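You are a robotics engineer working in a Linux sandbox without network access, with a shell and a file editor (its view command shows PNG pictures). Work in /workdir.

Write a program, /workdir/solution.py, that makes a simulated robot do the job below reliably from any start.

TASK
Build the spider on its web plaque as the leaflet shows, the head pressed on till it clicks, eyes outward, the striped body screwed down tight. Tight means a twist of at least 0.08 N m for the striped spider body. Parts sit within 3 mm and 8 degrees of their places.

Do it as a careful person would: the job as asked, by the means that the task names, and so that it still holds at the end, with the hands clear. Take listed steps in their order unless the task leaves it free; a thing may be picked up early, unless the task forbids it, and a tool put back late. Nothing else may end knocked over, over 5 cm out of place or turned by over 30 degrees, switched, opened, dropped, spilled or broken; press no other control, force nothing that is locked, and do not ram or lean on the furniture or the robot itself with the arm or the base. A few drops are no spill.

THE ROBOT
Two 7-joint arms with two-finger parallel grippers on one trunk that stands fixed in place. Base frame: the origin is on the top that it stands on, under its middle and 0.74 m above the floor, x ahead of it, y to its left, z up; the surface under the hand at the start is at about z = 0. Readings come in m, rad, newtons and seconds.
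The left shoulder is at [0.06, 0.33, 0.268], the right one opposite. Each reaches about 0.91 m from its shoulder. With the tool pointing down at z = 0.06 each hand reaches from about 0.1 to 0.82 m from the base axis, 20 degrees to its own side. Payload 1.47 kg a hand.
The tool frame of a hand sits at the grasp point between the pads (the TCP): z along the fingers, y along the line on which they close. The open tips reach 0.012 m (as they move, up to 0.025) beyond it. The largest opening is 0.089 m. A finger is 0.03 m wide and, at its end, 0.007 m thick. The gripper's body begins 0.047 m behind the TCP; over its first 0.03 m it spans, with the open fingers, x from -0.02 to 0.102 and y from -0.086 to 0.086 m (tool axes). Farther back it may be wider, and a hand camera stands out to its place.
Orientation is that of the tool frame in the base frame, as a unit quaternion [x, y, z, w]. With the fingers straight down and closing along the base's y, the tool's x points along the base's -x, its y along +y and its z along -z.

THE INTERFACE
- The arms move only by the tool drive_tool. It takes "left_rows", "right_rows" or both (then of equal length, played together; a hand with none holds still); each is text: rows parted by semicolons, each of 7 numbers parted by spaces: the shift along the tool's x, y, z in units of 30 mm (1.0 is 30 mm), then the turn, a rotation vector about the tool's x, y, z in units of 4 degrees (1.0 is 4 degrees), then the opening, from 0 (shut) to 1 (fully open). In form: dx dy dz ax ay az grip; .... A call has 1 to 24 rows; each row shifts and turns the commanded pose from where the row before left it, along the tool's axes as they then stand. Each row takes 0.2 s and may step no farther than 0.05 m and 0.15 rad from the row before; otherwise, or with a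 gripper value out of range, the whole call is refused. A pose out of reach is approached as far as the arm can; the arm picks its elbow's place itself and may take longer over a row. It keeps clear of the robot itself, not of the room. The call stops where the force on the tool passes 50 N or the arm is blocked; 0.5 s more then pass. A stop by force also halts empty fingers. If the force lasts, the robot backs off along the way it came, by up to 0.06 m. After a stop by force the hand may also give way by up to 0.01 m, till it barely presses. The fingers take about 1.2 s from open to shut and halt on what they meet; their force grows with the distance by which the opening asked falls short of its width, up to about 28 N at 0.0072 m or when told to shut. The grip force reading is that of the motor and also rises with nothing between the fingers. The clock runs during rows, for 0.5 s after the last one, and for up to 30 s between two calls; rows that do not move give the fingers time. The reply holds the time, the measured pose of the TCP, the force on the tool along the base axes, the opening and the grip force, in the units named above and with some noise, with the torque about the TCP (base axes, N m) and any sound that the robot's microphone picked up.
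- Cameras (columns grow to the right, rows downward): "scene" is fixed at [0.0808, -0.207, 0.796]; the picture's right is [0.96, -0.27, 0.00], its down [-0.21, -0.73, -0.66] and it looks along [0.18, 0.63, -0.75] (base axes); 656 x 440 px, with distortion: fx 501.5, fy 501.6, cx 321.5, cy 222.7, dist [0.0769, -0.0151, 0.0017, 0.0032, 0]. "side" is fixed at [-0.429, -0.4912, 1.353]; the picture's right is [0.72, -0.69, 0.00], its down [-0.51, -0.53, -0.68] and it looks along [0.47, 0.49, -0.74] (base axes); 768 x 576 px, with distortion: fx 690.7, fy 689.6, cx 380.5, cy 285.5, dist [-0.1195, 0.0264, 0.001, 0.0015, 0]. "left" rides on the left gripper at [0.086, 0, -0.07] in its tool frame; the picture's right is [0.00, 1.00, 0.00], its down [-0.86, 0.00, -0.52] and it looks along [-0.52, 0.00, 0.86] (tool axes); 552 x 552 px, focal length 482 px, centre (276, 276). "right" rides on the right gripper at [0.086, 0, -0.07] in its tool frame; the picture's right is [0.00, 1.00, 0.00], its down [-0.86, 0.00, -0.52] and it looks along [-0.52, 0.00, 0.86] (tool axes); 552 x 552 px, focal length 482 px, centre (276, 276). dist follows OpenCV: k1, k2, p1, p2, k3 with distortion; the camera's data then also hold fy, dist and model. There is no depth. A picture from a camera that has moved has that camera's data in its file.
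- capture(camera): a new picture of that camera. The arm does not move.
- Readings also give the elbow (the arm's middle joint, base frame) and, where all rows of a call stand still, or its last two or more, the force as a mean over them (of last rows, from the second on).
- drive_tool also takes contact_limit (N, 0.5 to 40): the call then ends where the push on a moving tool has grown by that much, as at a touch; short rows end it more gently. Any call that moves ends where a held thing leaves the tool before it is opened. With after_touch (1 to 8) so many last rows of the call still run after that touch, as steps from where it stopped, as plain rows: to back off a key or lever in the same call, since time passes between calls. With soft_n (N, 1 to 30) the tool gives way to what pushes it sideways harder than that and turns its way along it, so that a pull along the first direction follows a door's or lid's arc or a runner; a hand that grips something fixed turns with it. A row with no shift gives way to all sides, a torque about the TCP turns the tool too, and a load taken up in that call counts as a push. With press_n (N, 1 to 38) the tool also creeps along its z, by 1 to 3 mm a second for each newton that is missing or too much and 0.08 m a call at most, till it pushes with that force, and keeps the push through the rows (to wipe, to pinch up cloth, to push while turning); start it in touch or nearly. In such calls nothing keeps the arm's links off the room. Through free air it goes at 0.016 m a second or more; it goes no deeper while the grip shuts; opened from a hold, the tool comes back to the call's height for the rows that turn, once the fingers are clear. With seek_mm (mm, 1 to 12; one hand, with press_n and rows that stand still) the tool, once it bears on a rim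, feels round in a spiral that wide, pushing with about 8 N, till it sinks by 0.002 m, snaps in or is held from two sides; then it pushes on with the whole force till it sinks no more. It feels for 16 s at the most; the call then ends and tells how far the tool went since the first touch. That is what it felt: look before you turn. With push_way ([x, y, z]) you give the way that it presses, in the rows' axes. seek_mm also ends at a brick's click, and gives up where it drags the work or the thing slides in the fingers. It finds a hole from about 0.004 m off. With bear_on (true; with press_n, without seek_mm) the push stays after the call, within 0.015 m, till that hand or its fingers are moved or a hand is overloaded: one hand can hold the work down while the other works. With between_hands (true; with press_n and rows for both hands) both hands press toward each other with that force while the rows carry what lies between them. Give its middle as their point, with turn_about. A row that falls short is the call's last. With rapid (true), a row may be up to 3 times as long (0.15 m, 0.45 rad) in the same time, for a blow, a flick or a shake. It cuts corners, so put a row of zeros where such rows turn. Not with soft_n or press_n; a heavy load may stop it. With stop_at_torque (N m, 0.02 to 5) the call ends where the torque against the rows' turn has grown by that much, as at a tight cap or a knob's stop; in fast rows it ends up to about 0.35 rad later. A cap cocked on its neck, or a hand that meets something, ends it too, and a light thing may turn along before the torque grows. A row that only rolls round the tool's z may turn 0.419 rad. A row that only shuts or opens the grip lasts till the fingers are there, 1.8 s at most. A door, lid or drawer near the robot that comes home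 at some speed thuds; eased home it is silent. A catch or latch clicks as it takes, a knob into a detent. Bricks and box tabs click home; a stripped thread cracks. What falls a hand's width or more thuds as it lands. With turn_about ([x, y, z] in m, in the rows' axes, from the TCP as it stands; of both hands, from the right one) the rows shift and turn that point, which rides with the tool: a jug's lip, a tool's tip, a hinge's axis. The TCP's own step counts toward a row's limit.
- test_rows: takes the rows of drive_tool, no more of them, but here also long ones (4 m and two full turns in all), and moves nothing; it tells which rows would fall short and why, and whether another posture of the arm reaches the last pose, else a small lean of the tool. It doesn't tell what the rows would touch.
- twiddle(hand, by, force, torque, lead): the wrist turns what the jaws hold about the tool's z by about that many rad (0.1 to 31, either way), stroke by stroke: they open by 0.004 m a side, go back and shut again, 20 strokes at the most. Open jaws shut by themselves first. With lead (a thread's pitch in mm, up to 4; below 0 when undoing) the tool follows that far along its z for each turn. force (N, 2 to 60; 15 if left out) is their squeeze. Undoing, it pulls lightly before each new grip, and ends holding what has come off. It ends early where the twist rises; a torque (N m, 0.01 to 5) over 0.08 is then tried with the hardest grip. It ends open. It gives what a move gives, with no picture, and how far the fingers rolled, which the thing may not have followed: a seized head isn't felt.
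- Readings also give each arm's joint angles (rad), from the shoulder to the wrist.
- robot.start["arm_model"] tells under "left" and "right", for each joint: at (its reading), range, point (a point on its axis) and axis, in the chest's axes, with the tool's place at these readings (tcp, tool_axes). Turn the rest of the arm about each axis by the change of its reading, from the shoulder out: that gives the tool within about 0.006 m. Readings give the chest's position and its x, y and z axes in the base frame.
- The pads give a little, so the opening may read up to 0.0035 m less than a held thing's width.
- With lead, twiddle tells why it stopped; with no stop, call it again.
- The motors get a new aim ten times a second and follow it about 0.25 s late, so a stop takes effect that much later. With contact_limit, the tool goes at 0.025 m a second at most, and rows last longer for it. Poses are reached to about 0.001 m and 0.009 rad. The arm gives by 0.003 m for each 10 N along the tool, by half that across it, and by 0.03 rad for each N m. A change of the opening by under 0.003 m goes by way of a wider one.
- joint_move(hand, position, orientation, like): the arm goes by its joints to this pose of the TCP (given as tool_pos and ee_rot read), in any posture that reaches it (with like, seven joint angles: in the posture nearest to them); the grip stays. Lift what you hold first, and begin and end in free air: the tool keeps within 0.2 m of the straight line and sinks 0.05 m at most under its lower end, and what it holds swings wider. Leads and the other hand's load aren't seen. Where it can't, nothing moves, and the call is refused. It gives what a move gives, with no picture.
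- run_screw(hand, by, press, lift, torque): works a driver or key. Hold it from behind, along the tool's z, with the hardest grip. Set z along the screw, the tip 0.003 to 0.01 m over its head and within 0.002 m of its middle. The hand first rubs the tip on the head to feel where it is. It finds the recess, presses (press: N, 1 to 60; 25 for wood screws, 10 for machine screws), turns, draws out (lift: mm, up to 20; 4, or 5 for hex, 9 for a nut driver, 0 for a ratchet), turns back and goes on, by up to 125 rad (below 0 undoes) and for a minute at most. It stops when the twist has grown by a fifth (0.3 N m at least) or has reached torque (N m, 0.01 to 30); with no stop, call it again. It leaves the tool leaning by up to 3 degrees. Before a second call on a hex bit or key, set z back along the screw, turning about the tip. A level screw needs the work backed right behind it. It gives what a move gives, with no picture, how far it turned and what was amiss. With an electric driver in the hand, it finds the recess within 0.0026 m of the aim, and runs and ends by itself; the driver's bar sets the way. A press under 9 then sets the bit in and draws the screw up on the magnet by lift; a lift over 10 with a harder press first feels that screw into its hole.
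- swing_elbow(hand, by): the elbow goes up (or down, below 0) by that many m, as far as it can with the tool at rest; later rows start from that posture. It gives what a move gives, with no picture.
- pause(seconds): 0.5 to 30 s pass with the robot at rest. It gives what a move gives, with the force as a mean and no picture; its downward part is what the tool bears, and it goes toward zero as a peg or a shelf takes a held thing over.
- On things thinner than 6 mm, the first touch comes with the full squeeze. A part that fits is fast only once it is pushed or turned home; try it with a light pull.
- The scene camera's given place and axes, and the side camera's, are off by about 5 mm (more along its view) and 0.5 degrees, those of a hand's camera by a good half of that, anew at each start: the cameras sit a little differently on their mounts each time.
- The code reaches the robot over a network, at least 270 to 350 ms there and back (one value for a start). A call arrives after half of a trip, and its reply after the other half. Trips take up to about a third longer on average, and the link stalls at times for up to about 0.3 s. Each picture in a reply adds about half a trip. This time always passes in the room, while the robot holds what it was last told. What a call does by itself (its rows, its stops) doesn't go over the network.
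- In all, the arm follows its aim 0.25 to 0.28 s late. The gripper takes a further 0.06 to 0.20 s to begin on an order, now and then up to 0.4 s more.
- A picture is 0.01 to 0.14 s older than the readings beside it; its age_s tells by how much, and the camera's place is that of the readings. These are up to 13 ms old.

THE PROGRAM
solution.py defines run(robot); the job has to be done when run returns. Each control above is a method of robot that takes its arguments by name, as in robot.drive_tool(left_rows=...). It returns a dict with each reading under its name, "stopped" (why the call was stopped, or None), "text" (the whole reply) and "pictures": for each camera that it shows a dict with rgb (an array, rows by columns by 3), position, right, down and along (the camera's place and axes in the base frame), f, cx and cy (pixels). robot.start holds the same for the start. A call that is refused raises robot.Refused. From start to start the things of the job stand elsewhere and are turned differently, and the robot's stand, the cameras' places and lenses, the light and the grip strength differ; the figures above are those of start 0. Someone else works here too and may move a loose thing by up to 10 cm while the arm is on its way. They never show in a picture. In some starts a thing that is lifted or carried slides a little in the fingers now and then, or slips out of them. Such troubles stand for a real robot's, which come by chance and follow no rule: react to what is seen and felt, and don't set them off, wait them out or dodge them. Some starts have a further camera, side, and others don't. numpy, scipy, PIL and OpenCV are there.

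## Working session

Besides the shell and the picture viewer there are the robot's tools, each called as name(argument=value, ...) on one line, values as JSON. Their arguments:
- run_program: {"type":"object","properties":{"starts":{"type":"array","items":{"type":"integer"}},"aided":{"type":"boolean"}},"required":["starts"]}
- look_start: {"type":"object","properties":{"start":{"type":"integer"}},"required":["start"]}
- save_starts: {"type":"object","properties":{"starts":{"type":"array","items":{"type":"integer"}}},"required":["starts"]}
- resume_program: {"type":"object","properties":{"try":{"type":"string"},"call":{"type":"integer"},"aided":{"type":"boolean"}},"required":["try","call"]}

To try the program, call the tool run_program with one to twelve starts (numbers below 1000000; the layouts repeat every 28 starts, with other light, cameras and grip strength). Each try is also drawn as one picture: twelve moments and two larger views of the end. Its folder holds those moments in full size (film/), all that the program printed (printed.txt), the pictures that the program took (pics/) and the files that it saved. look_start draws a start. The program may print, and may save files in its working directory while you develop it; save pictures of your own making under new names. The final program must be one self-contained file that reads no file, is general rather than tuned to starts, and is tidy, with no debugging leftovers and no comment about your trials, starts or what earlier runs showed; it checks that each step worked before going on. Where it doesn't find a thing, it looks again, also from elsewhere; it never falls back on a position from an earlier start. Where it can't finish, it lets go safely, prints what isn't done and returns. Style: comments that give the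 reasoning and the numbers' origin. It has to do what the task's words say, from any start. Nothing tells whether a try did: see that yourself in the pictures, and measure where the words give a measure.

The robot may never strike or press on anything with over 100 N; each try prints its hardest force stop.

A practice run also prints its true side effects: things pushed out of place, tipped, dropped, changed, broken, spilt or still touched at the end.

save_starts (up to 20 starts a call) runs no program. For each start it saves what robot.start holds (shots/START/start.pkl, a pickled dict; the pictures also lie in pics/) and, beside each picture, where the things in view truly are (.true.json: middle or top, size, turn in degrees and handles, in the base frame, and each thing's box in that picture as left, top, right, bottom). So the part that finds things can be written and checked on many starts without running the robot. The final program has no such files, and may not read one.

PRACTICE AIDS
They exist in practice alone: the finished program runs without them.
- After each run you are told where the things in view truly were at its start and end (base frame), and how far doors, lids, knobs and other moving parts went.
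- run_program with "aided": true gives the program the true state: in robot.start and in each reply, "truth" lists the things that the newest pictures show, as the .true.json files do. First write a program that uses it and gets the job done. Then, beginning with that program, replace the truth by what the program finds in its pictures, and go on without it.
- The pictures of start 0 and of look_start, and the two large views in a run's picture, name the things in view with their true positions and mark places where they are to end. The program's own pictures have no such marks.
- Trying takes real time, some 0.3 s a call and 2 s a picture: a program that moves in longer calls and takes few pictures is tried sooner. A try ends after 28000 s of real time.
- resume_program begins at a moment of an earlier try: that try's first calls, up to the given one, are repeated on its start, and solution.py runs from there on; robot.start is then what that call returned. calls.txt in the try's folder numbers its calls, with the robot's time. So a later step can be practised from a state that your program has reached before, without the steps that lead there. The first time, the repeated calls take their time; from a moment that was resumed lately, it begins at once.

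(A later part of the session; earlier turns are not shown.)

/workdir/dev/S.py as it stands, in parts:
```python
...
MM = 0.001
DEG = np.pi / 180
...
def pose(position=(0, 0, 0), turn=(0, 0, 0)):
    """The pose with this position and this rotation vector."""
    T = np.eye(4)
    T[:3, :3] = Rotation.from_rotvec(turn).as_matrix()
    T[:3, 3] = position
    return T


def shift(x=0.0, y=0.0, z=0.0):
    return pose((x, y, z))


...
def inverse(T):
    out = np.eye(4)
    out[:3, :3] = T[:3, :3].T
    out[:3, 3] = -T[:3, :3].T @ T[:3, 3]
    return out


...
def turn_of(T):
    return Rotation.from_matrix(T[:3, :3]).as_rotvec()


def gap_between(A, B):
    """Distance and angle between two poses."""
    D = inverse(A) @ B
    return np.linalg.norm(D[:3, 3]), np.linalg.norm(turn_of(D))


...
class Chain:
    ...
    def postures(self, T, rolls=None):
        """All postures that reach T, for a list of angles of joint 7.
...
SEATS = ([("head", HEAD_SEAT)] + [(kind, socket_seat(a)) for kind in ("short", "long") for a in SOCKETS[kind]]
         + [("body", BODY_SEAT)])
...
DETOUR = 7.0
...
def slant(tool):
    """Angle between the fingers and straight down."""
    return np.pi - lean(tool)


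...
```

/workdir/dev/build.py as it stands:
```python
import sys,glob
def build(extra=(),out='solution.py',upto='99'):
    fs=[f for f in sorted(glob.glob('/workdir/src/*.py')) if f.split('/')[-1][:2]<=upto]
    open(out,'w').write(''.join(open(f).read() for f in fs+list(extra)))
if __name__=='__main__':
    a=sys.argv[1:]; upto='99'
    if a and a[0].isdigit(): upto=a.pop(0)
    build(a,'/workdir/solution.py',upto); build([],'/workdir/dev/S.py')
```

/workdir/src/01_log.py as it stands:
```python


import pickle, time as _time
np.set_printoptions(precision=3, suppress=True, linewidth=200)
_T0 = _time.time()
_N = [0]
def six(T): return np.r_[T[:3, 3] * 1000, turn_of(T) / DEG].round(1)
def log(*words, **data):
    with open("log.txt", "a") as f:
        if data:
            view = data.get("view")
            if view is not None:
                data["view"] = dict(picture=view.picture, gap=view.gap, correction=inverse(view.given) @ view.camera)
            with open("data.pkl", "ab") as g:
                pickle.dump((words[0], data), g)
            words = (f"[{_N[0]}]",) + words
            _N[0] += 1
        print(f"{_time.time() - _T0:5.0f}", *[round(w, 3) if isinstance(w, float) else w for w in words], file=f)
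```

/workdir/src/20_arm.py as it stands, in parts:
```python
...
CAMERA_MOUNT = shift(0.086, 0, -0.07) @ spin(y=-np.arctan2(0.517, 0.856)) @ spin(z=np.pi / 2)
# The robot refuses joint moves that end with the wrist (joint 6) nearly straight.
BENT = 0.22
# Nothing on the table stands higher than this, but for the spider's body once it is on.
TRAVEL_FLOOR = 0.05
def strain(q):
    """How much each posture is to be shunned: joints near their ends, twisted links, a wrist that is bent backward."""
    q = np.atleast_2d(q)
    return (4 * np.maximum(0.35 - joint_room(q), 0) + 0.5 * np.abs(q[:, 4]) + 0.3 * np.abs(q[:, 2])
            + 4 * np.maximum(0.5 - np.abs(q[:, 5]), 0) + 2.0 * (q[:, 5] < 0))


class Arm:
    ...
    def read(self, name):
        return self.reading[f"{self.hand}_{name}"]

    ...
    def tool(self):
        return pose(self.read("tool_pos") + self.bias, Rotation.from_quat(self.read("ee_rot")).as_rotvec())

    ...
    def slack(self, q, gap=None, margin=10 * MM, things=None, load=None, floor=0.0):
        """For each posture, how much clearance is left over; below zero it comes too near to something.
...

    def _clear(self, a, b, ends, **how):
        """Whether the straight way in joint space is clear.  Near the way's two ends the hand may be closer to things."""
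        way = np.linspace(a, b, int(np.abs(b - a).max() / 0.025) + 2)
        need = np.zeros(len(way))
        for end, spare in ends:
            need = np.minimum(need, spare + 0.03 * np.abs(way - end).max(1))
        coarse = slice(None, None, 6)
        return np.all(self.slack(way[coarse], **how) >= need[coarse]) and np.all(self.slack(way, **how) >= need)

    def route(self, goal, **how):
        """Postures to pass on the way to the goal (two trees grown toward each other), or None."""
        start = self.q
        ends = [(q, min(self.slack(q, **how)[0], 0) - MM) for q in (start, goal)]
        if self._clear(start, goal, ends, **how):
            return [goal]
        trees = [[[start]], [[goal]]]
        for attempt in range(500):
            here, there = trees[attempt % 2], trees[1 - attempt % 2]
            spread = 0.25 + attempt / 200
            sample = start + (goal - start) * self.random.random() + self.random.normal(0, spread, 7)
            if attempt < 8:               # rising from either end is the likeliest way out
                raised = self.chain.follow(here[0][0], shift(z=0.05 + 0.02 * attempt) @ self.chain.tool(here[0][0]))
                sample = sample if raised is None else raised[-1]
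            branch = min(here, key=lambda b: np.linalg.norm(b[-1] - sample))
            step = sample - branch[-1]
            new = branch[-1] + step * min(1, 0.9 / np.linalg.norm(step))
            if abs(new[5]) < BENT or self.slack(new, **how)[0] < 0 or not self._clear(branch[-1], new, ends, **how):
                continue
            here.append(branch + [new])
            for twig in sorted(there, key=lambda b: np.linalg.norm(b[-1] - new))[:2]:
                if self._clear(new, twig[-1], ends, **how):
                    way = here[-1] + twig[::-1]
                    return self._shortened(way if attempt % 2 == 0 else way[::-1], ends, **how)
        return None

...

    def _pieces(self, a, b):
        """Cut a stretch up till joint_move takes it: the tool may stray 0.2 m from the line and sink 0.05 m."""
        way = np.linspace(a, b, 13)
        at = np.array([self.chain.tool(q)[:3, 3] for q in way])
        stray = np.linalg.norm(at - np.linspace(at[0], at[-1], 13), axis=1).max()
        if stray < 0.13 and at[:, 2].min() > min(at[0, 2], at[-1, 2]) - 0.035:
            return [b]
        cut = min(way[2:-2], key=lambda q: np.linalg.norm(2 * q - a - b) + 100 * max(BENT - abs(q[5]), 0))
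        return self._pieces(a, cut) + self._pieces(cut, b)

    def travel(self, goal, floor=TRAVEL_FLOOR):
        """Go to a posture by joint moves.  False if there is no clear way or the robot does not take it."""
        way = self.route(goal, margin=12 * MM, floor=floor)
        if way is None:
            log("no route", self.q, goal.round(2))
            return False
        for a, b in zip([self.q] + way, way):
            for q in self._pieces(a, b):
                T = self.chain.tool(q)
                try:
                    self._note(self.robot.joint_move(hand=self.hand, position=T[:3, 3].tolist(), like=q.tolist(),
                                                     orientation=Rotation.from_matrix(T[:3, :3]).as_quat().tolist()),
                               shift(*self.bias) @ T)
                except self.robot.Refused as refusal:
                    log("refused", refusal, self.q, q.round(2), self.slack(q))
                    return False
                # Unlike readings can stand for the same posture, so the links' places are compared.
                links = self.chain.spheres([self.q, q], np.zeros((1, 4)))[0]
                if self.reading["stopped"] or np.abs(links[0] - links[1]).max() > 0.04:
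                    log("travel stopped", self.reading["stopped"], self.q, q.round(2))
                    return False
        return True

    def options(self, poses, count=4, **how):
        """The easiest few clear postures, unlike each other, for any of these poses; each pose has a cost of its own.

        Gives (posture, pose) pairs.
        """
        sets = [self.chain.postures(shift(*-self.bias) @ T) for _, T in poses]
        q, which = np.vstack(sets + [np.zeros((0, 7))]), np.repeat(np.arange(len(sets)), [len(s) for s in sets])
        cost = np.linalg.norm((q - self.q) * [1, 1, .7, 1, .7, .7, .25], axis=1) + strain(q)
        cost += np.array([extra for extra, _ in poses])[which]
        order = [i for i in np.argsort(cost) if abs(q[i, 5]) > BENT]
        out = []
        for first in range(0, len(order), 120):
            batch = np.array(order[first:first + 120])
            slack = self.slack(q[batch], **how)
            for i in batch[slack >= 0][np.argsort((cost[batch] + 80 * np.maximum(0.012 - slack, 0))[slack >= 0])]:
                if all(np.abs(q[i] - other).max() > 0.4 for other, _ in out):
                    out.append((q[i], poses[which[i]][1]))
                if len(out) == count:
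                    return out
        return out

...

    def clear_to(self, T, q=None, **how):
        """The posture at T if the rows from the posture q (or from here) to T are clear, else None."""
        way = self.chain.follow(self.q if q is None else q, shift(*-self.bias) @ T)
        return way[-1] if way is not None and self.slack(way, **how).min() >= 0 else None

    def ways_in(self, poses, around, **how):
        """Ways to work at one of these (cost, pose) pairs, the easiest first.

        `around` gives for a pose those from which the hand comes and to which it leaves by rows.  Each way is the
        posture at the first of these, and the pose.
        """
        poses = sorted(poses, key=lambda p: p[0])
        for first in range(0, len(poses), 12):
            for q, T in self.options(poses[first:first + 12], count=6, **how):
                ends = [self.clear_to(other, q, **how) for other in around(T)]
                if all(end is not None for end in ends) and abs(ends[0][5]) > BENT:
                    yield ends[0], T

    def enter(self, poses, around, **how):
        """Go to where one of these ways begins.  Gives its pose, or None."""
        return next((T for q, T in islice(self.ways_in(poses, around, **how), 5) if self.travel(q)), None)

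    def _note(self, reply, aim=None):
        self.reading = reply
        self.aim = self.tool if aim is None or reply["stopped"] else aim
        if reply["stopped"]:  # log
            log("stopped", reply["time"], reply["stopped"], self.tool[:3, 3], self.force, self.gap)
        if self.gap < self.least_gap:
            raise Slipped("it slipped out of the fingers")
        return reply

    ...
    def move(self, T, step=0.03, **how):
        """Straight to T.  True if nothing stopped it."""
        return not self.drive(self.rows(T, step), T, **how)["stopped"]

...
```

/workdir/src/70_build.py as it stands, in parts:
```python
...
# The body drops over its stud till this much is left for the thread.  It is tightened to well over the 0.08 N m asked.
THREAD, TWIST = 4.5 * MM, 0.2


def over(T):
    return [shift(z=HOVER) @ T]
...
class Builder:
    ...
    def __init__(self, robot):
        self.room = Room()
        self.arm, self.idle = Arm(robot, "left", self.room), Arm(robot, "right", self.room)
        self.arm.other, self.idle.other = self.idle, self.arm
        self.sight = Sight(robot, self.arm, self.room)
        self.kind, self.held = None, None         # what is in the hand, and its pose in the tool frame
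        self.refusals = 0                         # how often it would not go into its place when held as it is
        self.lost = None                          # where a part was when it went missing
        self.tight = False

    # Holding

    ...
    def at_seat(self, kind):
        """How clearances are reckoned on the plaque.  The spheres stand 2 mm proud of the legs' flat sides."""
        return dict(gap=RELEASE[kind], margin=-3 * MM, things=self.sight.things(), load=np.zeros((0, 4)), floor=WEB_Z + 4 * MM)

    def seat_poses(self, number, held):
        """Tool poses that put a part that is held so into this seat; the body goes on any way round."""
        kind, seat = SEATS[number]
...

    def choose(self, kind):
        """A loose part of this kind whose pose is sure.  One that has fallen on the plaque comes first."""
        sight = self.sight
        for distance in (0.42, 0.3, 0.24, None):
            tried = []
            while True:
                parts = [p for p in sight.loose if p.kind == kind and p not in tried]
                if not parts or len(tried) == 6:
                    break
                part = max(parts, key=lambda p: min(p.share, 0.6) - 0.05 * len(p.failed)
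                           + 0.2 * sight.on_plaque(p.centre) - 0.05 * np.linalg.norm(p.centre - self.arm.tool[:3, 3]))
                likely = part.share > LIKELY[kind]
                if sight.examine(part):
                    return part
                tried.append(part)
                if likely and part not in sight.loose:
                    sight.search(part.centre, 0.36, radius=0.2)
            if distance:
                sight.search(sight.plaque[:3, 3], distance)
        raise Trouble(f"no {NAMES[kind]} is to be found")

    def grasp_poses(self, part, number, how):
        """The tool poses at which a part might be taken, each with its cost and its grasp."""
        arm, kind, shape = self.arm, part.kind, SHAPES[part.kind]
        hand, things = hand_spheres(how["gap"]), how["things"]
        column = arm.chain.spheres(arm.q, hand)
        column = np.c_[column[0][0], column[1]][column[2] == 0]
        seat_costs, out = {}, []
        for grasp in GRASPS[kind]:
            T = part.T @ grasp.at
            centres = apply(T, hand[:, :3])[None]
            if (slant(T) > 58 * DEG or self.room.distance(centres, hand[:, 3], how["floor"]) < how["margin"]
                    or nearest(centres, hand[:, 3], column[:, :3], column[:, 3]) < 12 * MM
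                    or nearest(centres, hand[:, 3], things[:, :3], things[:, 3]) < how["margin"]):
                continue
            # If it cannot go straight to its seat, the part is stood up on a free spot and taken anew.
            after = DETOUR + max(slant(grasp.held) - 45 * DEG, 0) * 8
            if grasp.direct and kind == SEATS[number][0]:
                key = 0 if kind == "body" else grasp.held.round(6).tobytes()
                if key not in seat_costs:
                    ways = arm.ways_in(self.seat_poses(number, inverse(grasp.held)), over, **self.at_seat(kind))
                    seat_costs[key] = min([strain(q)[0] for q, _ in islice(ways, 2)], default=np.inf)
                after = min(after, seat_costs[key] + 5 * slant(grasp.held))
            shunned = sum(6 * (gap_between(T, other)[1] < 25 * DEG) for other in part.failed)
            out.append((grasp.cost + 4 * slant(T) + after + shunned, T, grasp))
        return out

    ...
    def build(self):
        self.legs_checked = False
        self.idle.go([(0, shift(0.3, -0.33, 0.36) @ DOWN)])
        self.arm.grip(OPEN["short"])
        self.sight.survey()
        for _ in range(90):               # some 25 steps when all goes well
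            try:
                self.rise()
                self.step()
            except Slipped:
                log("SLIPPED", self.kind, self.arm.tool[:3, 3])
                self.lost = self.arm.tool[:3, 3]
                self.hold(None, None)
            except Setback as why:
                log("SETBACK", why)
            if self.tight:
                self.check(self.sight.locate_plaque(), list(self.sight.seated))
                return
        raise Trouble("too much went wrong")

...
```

```bash
cd /workdir
python3 - <<'EOF'
import re
p='src/20_arm.py';s=open(p).read()
s=s.replace('''# The robot refuses joint moves that end with the wrist (joint 6) nearly straight.
BENT = 0.22
''','''# Joint moves do not end with the wrist (joint 6) nearly straight, nor pass through straight with a thing in the hand.
BENT = 0.22
''')
s=s.replace('''            if abs(new[5]) < BENT or self.slack(new, **how)[0] < 0 or not self._clear(branch[-1], new, ends, **how):
''','''            if not self._may_end(new) or self.slack(new, **how)[0] < 0 or not self._clear(branch[-1], new, ends, **how):
''')
s=s.replace('''    def _clear(self, a, b, ends, **how):''','''    def _may_end(self, q):
        """Whether joint moves from here can end in each of these postures."""
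        return (np.abs(q[..., 5]) > BENT) & ((q[..., 5] * self.q[5] > 0) | (len(self.load) == 0))

    def _clear(self, a, b, ends, **how):''')
a=s.index('    def _pieces(');b=s.index('    def options(')
s=s[:a]+'''    def _pieces(self, a, b):
        """Cut a stretch up till joint_move takes it.

        The tool may stray 0.2 m from the line and sink 0.05 m, and what it holds has to turn by about the shortest way.
        """
        way = np.linspace(a, b, 13)
        tools = [self.chain.tool(q) for q in way]
        at = np.array([T[:3, 3] for T in tools])
        stray = np.linalg.norm(at - np.linspace(at[0], at[-1], 13), axis=1).max()
        swing = gap_between(tools[0] @ pose(turn=turn_of(inverse(tools[0]) @ tools[-1]) / 2), tools[6])[1]
        if stray < 0.13 and at[:, 2].min() > min(at[0, 2], at[-1, 2]) - 0.035 and (swing < 0.3 or len(self.load) == 0):
            return [b]
        cut = min(way[2:-2], key=lambda q: np.linalg.norm(2 * q - a - b) + 100 * max(BENT - abs(q[5]), 0))
        return self._pieces(a, cut) + self._pieces(cut, b)

    def _stride(self, q, floor):
        """One joint move.  Close to the column the robot refuses these, but rows along the same way may do."""
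        T = self.chain.tool(q)
        try:
            self._note(self.robot.joint_move(hand=self.hand, position=T[:3, 3].tolist(), like=q.tolist(),
                                             orientation=Rotation.from_matrix(T[:3, :3]).as_quat().tolist()),
                       shift(*self.bias) @ T)
            return not self.reading["stopped"]
        except self.robot.Refused:
            way, at = np.linspace(self.q, q, int(np.abs(q - self.q).max() / 0.4) + 2)[1:], self.q
            stations = [shift(*self.bias) @ self.chain.tool(w) for w in way]
            for T in stations:
                at = at if at is None else self.clear_to(T, at, margin=3 * MM, floor=floor - 0.012)
            log("refused", self.q, q.round(2), self.slack(q), "rows:", at)
            return at is not None and all(self.move(T) for T in stations) and gap_between(self.tool, T)[0] < 0.01

    def travel(self, goal, floor=TRAVEL_FLOOR):
        """Bring the tool to where this posture has it.  False if there is no clear way or the robot does not take it."""
        for _ in range(3):
            way = self.route(goal, margin=12 * MM, floor=floor)
            if way is None:
                log("no route", self.q, goal.round(2))
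                return False
            stops = [q for a, b in zip([self.q] + way, way) for q in self._pieces(a, b)]
            for q in stops:
                if not self._stride(q, floor):
                    return False
                if q is not stops[-1] and np.abs(self.q - q).max() > 0.15:
                    log("other posture", self.q, q.round(2))
                    break                 # the robot took another posture, so the rest of the way is planned anew
            else:
                return True
        return False

'''+s[b:]
s=s.replace('''        """The easiest few clear postures, unlike each other, for any of these poses; each pose has a cost of its own.

        Gives (posture, pose) pairs.
        """''','''        """The easiest few clear postures, unlike each other, for any of these poses, as (posture, pose) pairs.

        Each pose comes with a cost, or with two: for a wrist that is bent forward and one that is bent backward.
        """''')
s=s.replace('''        cost += np.array([extra for extra, _ in poses])[which]
        order = [i for i in np.argsort(cost) if abs(q[i, 5]) > BENT]
''','''        cost += np.array([np.broadcast_to(extra, 2) for extra, _ in poses]).reshape(-1, 2)[which, (q[:, 5] < 0) * 1]
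        cost[~self._may_end(q)] = np.inf
        order = np.argsort(cost)[:np.isfinite(cost).sum()]
''')
s=s.replace('''            batch = np.array(order[first:first + 120])
''','''            batch = order[first:first + 120]
''')
s=s.replace('''        poses = sorted(poses, key=lambda p: p[0])
''','''        poses = sorted(poses, key=lambda p: np.min(p[0] + np.array([0, 2])))
''')
s=s.replace('''                if all(end is not None for end in ends) and abs(ends[0][5]) > BENT:
''','''                if all(end is not None for end in ends) and ends[0][5] * np.sign(q[5]) > BENT:
''')
s=s.replace('''        return next((T for q, T in islice(self.ways_in(poses, around, **how), 5) if self.travel(q)), None)
''','''        ways = islice(self.ways_in(poses, around, **how), 6)
        return next((T for q, T in ways if self.travel(q) and self.clear_to(T, spare=4 * MM, **how) is not None), None)
''')
s=s.replace('''    def clear_to(self, T, q=None, **how):''','''    def clear_to(self, T, q=None, spare=0.0, **how):''')
s=s.replace('''self.slack(way, **how).min() >= 0 else None''','''self.slack(way, **how).min() >= -spare else None''')
s=s.replace('''        if reply["stopped"]:  # log
            log("stopped", reply["time"], reply["stopped"], self.tool[:3, 3], self.force, self.gap)
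''','''        log_reply(reply, self)  # log
''')
open(p,'w').write(s)

p='src/01_log.py';s=open(p).read()
s+='''def log_reply(reply, arm):
    extra = [l for l in reply["text"].splitlines() if not l.startswith(("time", "left_", "right_", "chest"))]
    if extra or reply["stopped"]:
        log("  reply", reply["time"], reply["stopped"], "|".join(extra)[:330], arm.tool[:3, 3], arm.force, arm.gap)
'''
open(p,'w').write(s)

p='src/70_build.py';s=open(p).read()
s=s.replace('''            after = DETOUR + max(slant(grasp.held) - 45 * DEG, 0) * 8
''','''            after = np.full(2, DETOUR + max(slant(grasp.held) - 45 * DEG, 0) * 8)
''')
s=s.replace('''                    ways = arm.ways_in(self.seat_poses(number, inverse(grasp.held)), over, **self.at_seat(kind))
                    seat_costs[key] = min([strain(q)[0] for q, _ in islice(ways, 2)], default=np.inf)
                after = min(after, seat_costs[key] + 5 * slant(grasp.held))
''','''                    seat_costs[key] = self.seat_strains(number, inverse(grasp.held))
                after = np.minimum(after, seat_costs[key] + 5 * slant(grasp.held))
''')
s=s.replace('''    def choose(self, kind):''','''    def seat_strains(self, number, held):
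        """The arm's strain at this seat with its wrist bent forward and backward; infinite where it cannot get there."""
        strains = []
        for only in ([0, np.inf], [np.inf, 0]):
            poses = [(np.array(only), T) for _, T in self.seat_poses(number, held)]
            ways = self.arm.ways_in(poses, over, **self.at_seat(SEATS[number][0]))
            strains.append(min([strain(q)[0] for q, _ in islice(ways, 2)], default=np.inf))
        return np.array(strains)

    def choose(self, kind):''')
s=s.replace('''        self.legs_checked = False
        self.idle.go''','''        self.idle.go''')
s=s.replace('''        self.tight = False

''','''        self.legs_checked = self.tight = False

''')
s=s.replace('''        for _ in range(90):               # some 25 steps when all goes well
''','''        for _ in range(MAX_STEPS):
''')
s=s.replace('''THREAD, TWIST = 4.5 * MM, 0.2
''','''THREAD, TWIST = 4.5 * MM, 0.2
# The job has some 25 steps when all goes well.
MAX_STEPS = 45
''')
open(p,'w').write(s)
EOF
python3 dev/build.py
```

```text
(no output)
```

run_program(starts=[1])

```text
start 1: the program ran to its end; ended at 914 s after 410 calls; force stops 0; side effects: none; picture: runs/017_start1/film.png
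truly, at the start (base frame, m): web plaque middle [0.396, 0.267, 0.02], turned -92.0 degrees; long spider leg middle [0.131, 0.203, 0.021], turned -123.0 degrees; long spider leg middle [0.221, 0.254, 0.021], turned 21.0 degrees; long spider leg middle [0.195, 0.525, 0.021], turned -23.0 degrees; long spider leg middle [0.315, 0.501, 0.023], turned 165.0 degrees; short spider leg middle [0.156, 0.017, 0.019], turned -48.0 degrees; short spider leg middle [0.195, 0.189, 0.019], turned 67.0 degrees; short spider leg middle [0.367, -0.033, 0.019], turned -63.0 degrees; short spider leg middle [0.256, 0.354, 0.019], turned -177.0 degrees; spider head middle [0.158, 0.385, 0.014], turned 40.0 degrees; striped spider body middle [0.413, 0.072, 0.021], turned 84.0 degrees; long leg holder middle [0.373, 0.453, 0.007], turned 57.0 degrees; short leg holder middle [0.29, 0.086, 0.007], turned -90.0 degrees; flat skeleton foot middle [0.41, -0.12, 0.006], turned -93.0 degrees; shin bone middle [0.33, -0.12, 0.006], turned -76.0 degrees; forearm bone middle [0.245, -0.12, 0.006], turned -77.0 degrees
truly, at the end (base frame, m): web plaque middle [0.389, 0.277, 0.02], turned -97.0 degrees; long spider leg middle [0.431, 0.246, 0.029], turned -36.0 degrees; long spider leg middle [0.346, 0.246, 0.029], turned -145.0 degrees; long spider leg middle [0.438, 0.298, 0.029], turned 24.0 degrees; long spider leg middle [0.355, 0.317, 0.029], turned 128.0 degrees; short spider leg middle [0.413, 0.316, 0.027], turned 58.0 degrees; short spider leg middle [0.403, 0.233, 0.027], turned -71.0 degrees; short spider leg middle [0.385, 0.322, 0.027], turned 94.0 degrees; short spider leg middle [0.374, 0.233, 0.027], turned -108.0 degrees; spider head middle [0.341, 0.283, 0.022], turned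 -97.0 degrees; striped spider body middle [0.389, 0.277, 0.051], turned 167.0 degrees; long leg holder middle [0.373, 0.453, 0.007], turned 57.0 degrees; spider leaflet middle [0.615, 0.29, 0.133], turned -88.0 degrees; short leg holder middle [0.29, 0.086, 0.007], turned -90.0 degrees; coffin plaque middle [0.34, -0.31, 0.01], turned -90.0 degrees; flat skeleton hand middle [0.33, -0.175, 0.006], turned -96.0 degrees
Not done: the body does not get tight.  Not in place: nothing.  The body is not tight.
```

```bash
cd /workdir && grep -v "notice" runs/017_start1/log.txt | cut -c1-300 | head -90
```

```text
    1 room 0.584 [array([520., 292.,   0.,   0.,   0.,   2.])]
    4   reply 4.5 None left joints allow a turn about the tool's z of: [6.283, -1.92] [0.305 0.43  0.333] [-0.5  0.1  0.5] 0.03
   18 [0] calibrated [ 4.   1.8 -4.2  0.1  0.   0.2] [396.1 266.2   0.    0.    0.   27.6] 0.15
   53 room 0.592 [array([520., 292.,   0.,   0.,   0.,   2.])]
   70 anyhow [158.  383.7  -0.3  -1.1   0.6 -50.8] 0.706 0.706
   75   reply 64.0 None left joints allow a turn about the tool's z of: [3.142, -1.92] [0.162 0.416 0.118] [0.6 0.4 0.3] 0.044
   80 refused [ 1.239 -0.344 -0.812  2.709  2.201 -0.705 -0.129] [ 0.64 -0.68 -0.73  2.99  2.54 -0.81  0.12] [0.006] rows: None
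   82 refused [ 1.225 -0.492 -0.759  2.623  2.274 -0.909 -0.248] [ 0.32 -0.53 -0.55  2.95  2.74 -0.71 -0.21] [0.007] rows: None
   83 refused [ 1.197 -0.56  -0.695  2.512  2.351 -1.063 -0.358] [ 0.27 -0.51 -0.51  2.95  2.78 -0.7   2.88] [0.009] rows: [-0.136 -0.427 -0.248  2.929  2.982 -0.656  2.545]
   84   reply 75.9 None left joints allow a turn about the tool's z of: [3.491, -3.84] [0.322 0.364 0.199] [0.2 0.1 0.4] 0.044
   86   reply 77.5 None left joints allow a turn about the tool's z of: [4.014, -3.491] [0.303 0.374 0.181] [-0.4  0.3  0.7] 0.044
   87   reply 79.2 None left joints allow a turn about the tool's z of: [4.363, -2.967] [0.282 0.384 0.164] [ 0.2 -0.5  0. ] 0.044
   88   reply 80.9 None left joints allow a turn about the tool's z of: [4.887, -2.618] [0.26  0.389 0.148] [-1.   0.4  0. ] 0.044
   90   reply 82.5 None left joints allow a turn about the tool's z of: [5.236, -2.269] [0.239 0.393 0.133] [-0.3  0.4 -0.2] 0.044
   91   reply 84.2 None left joints allow a turn about the tool's z of: [0.524, -1.745] [0.219 0.394 0.119] [ 0.5  0.1 -0.7] 0.044
   92   reply 85.9 None left joints allow a turn about the tool's z of: [0.873, -1.396] [0.198 0.392 0.104] [-0.2 -1.2 -0.9] 0.044
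   93   reply 87.1 None left hand out of reach, approached as far as the arm can: row 2 (row 2: the arm would meet the robot's body; short by 0.005 m and 0.087 rad)|left joints allow a turn about the tool's z of: [0.873, -1.222] [0.192 0.391 0.1  ] [ 1.1  0.3 -0.1] 0.044
   94   reply 88.2 None left hand out of reach, approached as far as the arm can: row 1 (row 1: the arm would meet the robot's body; short by 0.006 m and 0.122 rad)|left joints allow a turn about the tool's z of: [0.873, -1.222] [0.192 0.391 0.1  ] [-0.5 -0.1  0.3] 0.044
  103 refused [-0.855 -0.553  0.136  2.906 -2.046 -0.576  1.906] [-1.03 -0.45  0.37  2.94 -2.89 -0.67  1.87] [0.004] rows: [-1.072 -0.462  0.392  2.939 -2.869 -0.675  1.843]
  104   reply 100.1 None left joints allow a turn about the tool's z of: [5.934, -1.396] [0.292 0.359 0.122] [-0.9 -0.3  0.4] 0.044
  105   reply 101.5 None left joints allow a turn about the tool's z of: [2.094, -0.698] [0.226 0.364 0.092] [0.2 0.5 0.5] 0.044
  106   reply 103.4 None left hand out of reach, approached as far as the arm can: row 3 (row 3: the arm would meet the robot's body; short by 0.011 m and 0.052 rad)|left joints allow a turn about the tool's z of: [0.0, 0.0] [0.17  0.38  0.081] [ 0.6 -0.2  0.3] 0.044
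  107 [10] fetch head [158.  383.7  -0.3  -1.1   0.6 -50.8] cost [8.087 8.087] slant 1.243 grasp [  2.    0.   30.  173.9  46.6  -0. ] q [-0.833 -0.428  0.223  2.925 -2.944 -0.649  2.028] change [-0.5  0.1 -1.1  0.2 -0.  -1. ] 0.837
  109   reply 106.1 None left hand out of reach, approached as far as the arm can: row 4 (row 4: the arm would meet the robot's body; short by 0.007 m and 0.0 rad)|left joints allow a turn about the tool's z of: [0.0, 0.0] [0.171 0.38  0.054] [-0.4  0.3  0.4] 0.044
  109   reply 107.2 None left hand out of reach, approached as far as the arm can: row 1 (row 1: the arm would meet the robot's body; short by 0.028 m and 0.052 rad)|left joints allow a turn about the tool's z of: [0.0, 0.0] [0.171 0.38  0.055] [ 0.4 -0.1  0.4] 0.044
  110   reply 108.2 None left hand out of reach, approached as far as the arm can: row 1 (row 1: the arm would meet the robot's body; short by 0.02 m and 0.035 rad)|left joints allow a turn about the tool's z of: [0.0, 0.0] [0.171 0.38  0.055] [-0.1  0.8 -0.9] 0.044
  112   reply 109.9 None left joints allow a turn about the tool's z of: [0.0, 0.0] [0.171 0.38  0.054] [ 0.4 -0.1  0.2] 0.0
  112 shut 0.0 [ 11.5  -1.6 -26.1  -0.2   1.6  -2.6] [ 0.4 -0.1  0.2]
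  113   reply 111.8 None left joints allow a turn about the tool's z of: [0.0, 0.0] [0.171 0.38  0.054] [ 0.8 -0.2 -0.2] 0.044
  114   reply 113.6 None left joints allow a turn about the tool's z of: [1.571, -0.349] [0.195 0.381 0.177] [ 0.3 -0.4  0.2] 0.044
  114 SETBACK the fingers missed it
  126 refused [ 0.412 -0.88  -0.48   2.936  2.433 -0.452  0.279] [ 0.61 -0.7  -0.68  3.01  2.54 -0.81  0.14] [0.004] rows: [ 0.615 -0.704 -0.683  3.012  2.542 -0.808  0.146]
  127   reply 129.3 None left hand out of reach, approached as far as the arm can: row 6 (row 6: the arm would meet the robot's body; short by 0.017 m and 0.07 rad)|left joints allow a turn about the tool's z of: [0.0, 0.0] [0.176 0.382 0.087] [ 1.5  0.2 -0.8] 0.044
  128 refused [ 0.574 -0.749 -0.651  2.998  2.543 -0.799  0.136] [ 0.27 -0.76 -0.41  2.86  2.82 -1.02 -0.21] [0.004] rows: None
  137 refused [-0.679 -0.51   0.143  2.541 -2.262 -0.899 -1.391] [-0.92 -0.47  0.28  2.95 -2.94 -0.66 -1.19] [0.003] rows: [-0.985 -0.484  0.323  2.954 -2.9   -0.665 -1.243]
  138   reply 143.3 None left joints allow a turn about the tool's z of: [2.269, -3.142] [0.28  0.352 0.153] [-0.2  0.1  0.2] 0.044
  140   reply 145.2 None left hand out of reach, approached as far as the arm can: row 5 (row 5: the arm would meet the robot's body; short by 0.017 m and 0.035 rad)|left joints allow a turn about the tool's z of: [0.0, 0.0] [0.175 0.378 0.088] [ 0.3  0.9 -0.3] 0.044
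  148 refused [ 0.086 -0.269 -0.129  2.707  2.126 -0.621 -0.597] [-0.1  -0.47 -0.25  2.95  2.96 -0.66 -0.54] [0.004] rows: [ 0.055 -0.493 -0.354  2.957  2.875 -0.67  -0.403]
  149   reply 157.9 None left joints allow a turn about the tool's z of: [2.967, -4.363] [0.251 0.489 0.123] [-0.7  0.   0.1] 0.044
  151   reply 159.7 None left joints allow a turn about the tool's z of: [3.491, -0.873] [0.193 0.441 0.096] [ 1.2 -0.4  0.5] 0.044
  152   reply 161.1 None left hand out of reach, approached as far as the arm can: row 3 (row 3: the arm would meet the robot's body; short by 0.006 m and 0.035 rad)|left joints allow a turn about the tool's z of: [0.0, -0.349] [0.171 0.402 0.085] [ 0.8 -0.2  0.6] 0.044
  159 refused [ 0.81   0.209 -1.127  2.824 -0.024 -0.967 -1.288] [ 1.44  0.97 -2.55  2.91 -2.62 -1.17 -1.91] [0.004] rows: None
  166 [12] fetch head [158.9 383.5   0.3  -0.1   0.  -50.3] cost [11.098 11.098] slant 30.053 grasp [  4.3   1.3  31.2 161.1  43.2 -43.2] q [ 0.12  -0.497 -0.171  2.983 -0.284  1.171 -0.182] change [-1.  -0.7 -0.8  0.  -0.3 -0.2] 0.77
  168   reply 181.2 None left hand out of reach, approached as far as the arm can: row 5 (row 5: the arm would meet the robot's body; short by 0.009 m and 0.0 rad)|left joints allow a turn about the tool's z of: [0.0, -1.745] [0.17  0.379 0.048] [ 0.7 -0.7  0.2] 0.044
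  169   reply 182.3 None left hand out of reach, approached as far as the arm can: row 1 (row 1: the arm would meet the robot's body; short by 0.02 m and 0.0 rad)|left joints allow a turn about the tool's z of: [0.0, -1.745] [0.171 0.378 0.048] [-0.6  0.  -1.1] 0.044
  169   reply 183.3 None left hand out of reach, approached as far as the arm can: row 1 (row 1: the arm would meet the robot's body; short by 0.014 m and 0.0 rad)|left joints allow a turn about the tool's z of: [0.0, -1.745] [0.171 0.378 0.048] [ 0.2 -0.4  0.7] 0.044
  171   reply 185.4 None left joints allow a turn about the tool's z of: [1.92, -3.142] [0.171 0.378 0.048] [ 0.3 -0.4  0.1] 0.0
  171 shut 0.0 [ -0.3  -0.2 -20.3   0.2  -0.3  -0.3] [ 0.3 -0.4  0.1]
  172   reply 187.2 None left joints allow a turn about the tool's z of: [0.175, -2.094] [0.171 0.378 0.048] [ 0.3 -0.1 -0.7] 0.044
  173   reply 188.9 None left joints allow a turn about the tool's z of: [4.189, -3.665] [0.219 0.358 0.138] [-0.3 -0.1 -0.5] 0.044
  173 SETBACK the fingers missed it
  177 [13] track [-0.1 -0.3 -0.1 -0.   0.  -0. ] 0.985
  182 [15] track [ 0.1  0.3 -0.   0.1 -0.   0. ] 0.988
  185 anyhow [403.  271.6  27.1  28.7  75.5 123.4] 0.206 0.193
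  190 [17] track [ 0.  -0.2 -0.2 -0.1  0.   0. ] 0.985
  205 refused [ 0.651 -0.894 -0.175  2.882  2.039 -0.264  0.07 ] [ 0.58 -0.7  -0.68  3.01  2.55 -0.81  0.1 ] [0.004] rows: None
  205 refused [ 0.651 -0.894 -0.175  2.882  2.039 -0.264  0.07 ] [ 0.26 -0.56 -0.49  2.98  2.75 -0.71 -0.23] [0.004] rows: None
  211 refused [-1.138 -0.677  0.546  2.615 -2.379 -0.663 -1.429] [-0.89 -0.47  0.24  2.95 -2.96 -0.66 -1.18] [0.004] rows: None
  218 refused [-0.222 -0.576  0.609  2.859  1.637 -0.944 -0.728] [-0.13 -0.47 -0.25  2.95  2.96 -0.66 -0.58] [0.004] rows: None
  225 [20] fetch head [156.8 386.    0.   -0.1   0.1 -51.1] cost [9.049 9.049] slant 15.029 grasp [ -1.9   2.3  29.4 168.8 -45.2  22.2] q [-0.932 -0.164 -0.15   2.822 -2.934 -0.705  0.48 ] change [0. 0. 0. 0. 0. 0.] 0.0
  225 SETBACK it is not where it was
  226   reply 244.3 None left joints allow a turn about the tool's z of: [0.175, 0.0] [0.155 0.401 0.088] [-0.2 -0.2  0.1] 0.044
  269 [25] fetch head [205.5 461.3   0.5  -0.    0.1 -41.1] cost [0.493 3.526] slant 0.125 grasp [   2.    0.   30. -180.    0.    0.] q [ 0.063 -1.271 -1.059  3.068 -1.038  1.309 -0.723] change [-0.6 -0.  -0.8 -0.1  0.3  0.5] 0.77
  272   reply 280.0 None left joints allow a turn about the tool's z of: [2.443, -4.014] [0.207 0.46  0.029] [-0.5 -0.2 -0.6] 0.044
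  273   reply 281.6 None left joints allow a turn about the tool's z of: [2.443, -4.014] [0.207 0.459 0.029] [-0.3 -0.2  0.6] 0.028
  273 shut 0.028 [ 0.5  0.6  0.2  0.1 -0.2 -0.1] [-0.3 -0.2  0.6]
  275   reply 283.3 None left joints allow a turn about the tool's z of: [2.443, -4.712] [0.207 0.46  0.079] [-0.6 -0.1 -0.5] 0.028
  276   reply 284.4 None left joints allow a turn about the tool's z of: [2.618, -4.712] [0.207 0.46  0.094] [ 0.3 -0.5 -0.1] 0.028
  282 [26] hold head [-0.433 -0.171  0.742 -0.336  0.574 -0.615] 0.854 0.028
  282 [27] track [-0.3  0.1  0.6 -0.  -0.   0. ] 0.986
  284   reply 290.7 None left joints allow a turn about the tool's z of: [0.873, -6.109] [0.346 0.268 0.054] [ 0.1  0.4 -1.2] 0.028
  286 [28] track [ 0.1  0.1  0.1  0.  -0.  -0. ] 0.982
  287   reply 292.4 None left joints allow a turn about the tool's z of: [0.873, -6.109] [0.346 0.268 0.054] [-0.9 -0.3  0.4] 0.028
  289   reply 293.4 None left joints allow a turn about the tool's z of: [0.873, -6.109] [0.346 0.269 0.053] [ 0.2  0.1 -0.6] 0.028
  289 lined up head [ -0.1   0.7 -14.9  -0.1   0.4  -0.2]
  292   reply 295.9 None left joints allow a turn about the tool's z of: [0.873, -6.109] [0.347 0.269 0.044] [-0.8 -0.6  2.9] 0.028
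  292 lowered 6.558 [-0.8 -0.6  2.9]
  295   reply 297.9 None left joints allow a turn about the tool's z of: [0.873, -6.109]|heard: snap [0.348 0.268 0.035] [-7.5  1.6 16.7] 0.028
  295 pushed -2.842 [-7.5  1.6 16.7] True
  295 pushed -2.842 [-7.5  1.6 16.7] True
  297   reply 299.8 None left joints allow a turn about the tool's z of: [0.873, -6.109] [0.347 0.269 0.035] [-0.8  0.   0. ] 0.035
  299   reply 301.9 None left joints allow a turn about the tool's z of: [0.873, -6.283] [0.347 0.27  0.081] [ 0.3 -0.4 -0.1] 0.035
  300 [29] track [ 0.1 -0.2  0.  -0.   0.  -0.2] 0.995
  300 check 0 [ 0.57  -0.285 -0.963 -1.323 -3.506  0.937] 0.699
  301   reply 303.7 None left joints allow a turn about the tool's z of: [0.873, -6.283] [0.345 0.271 0.081] [-0.5  0.4  0.4] 0.035
  313 anyhow [ 278.9  356.7   -0.1   -0.8    3.4 -174.3] 0.558 0.558
  322   reply 320.7 None left joints allow a turn about the tool's z of: [2.618, -4.538] [0.255 0.342 0.141] [-0.7  0.2 -0.6] 0.03
  325 [33] fetch short [ 279.6  355.1   -1.1    0.9    0.3 -177.8] cost [2.554 5.747] slant 14.415 grasp [ 26.1   0.   49.6   0.  165.    0. ] q [-0.087 -0.515 -0.014  2.894 -0.033  1.012 -0.04 ] change [ 1.5  1.2 -0.2  0.  -1.3 -0.1] 0.803
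  327   reply 327.0 None left joints allow a turn about the tool's z of: [3.84, -3.665] [0.253 0.352 0.049] [-0.1 -0.3 -0.3] 0.03
  328   reply 328.7 None left joints allow a turn about the tool's z of: [3.84, -3.665] [0.253 0.352 0.049] [ 0.7 -0.3  0.9] 0.013
```

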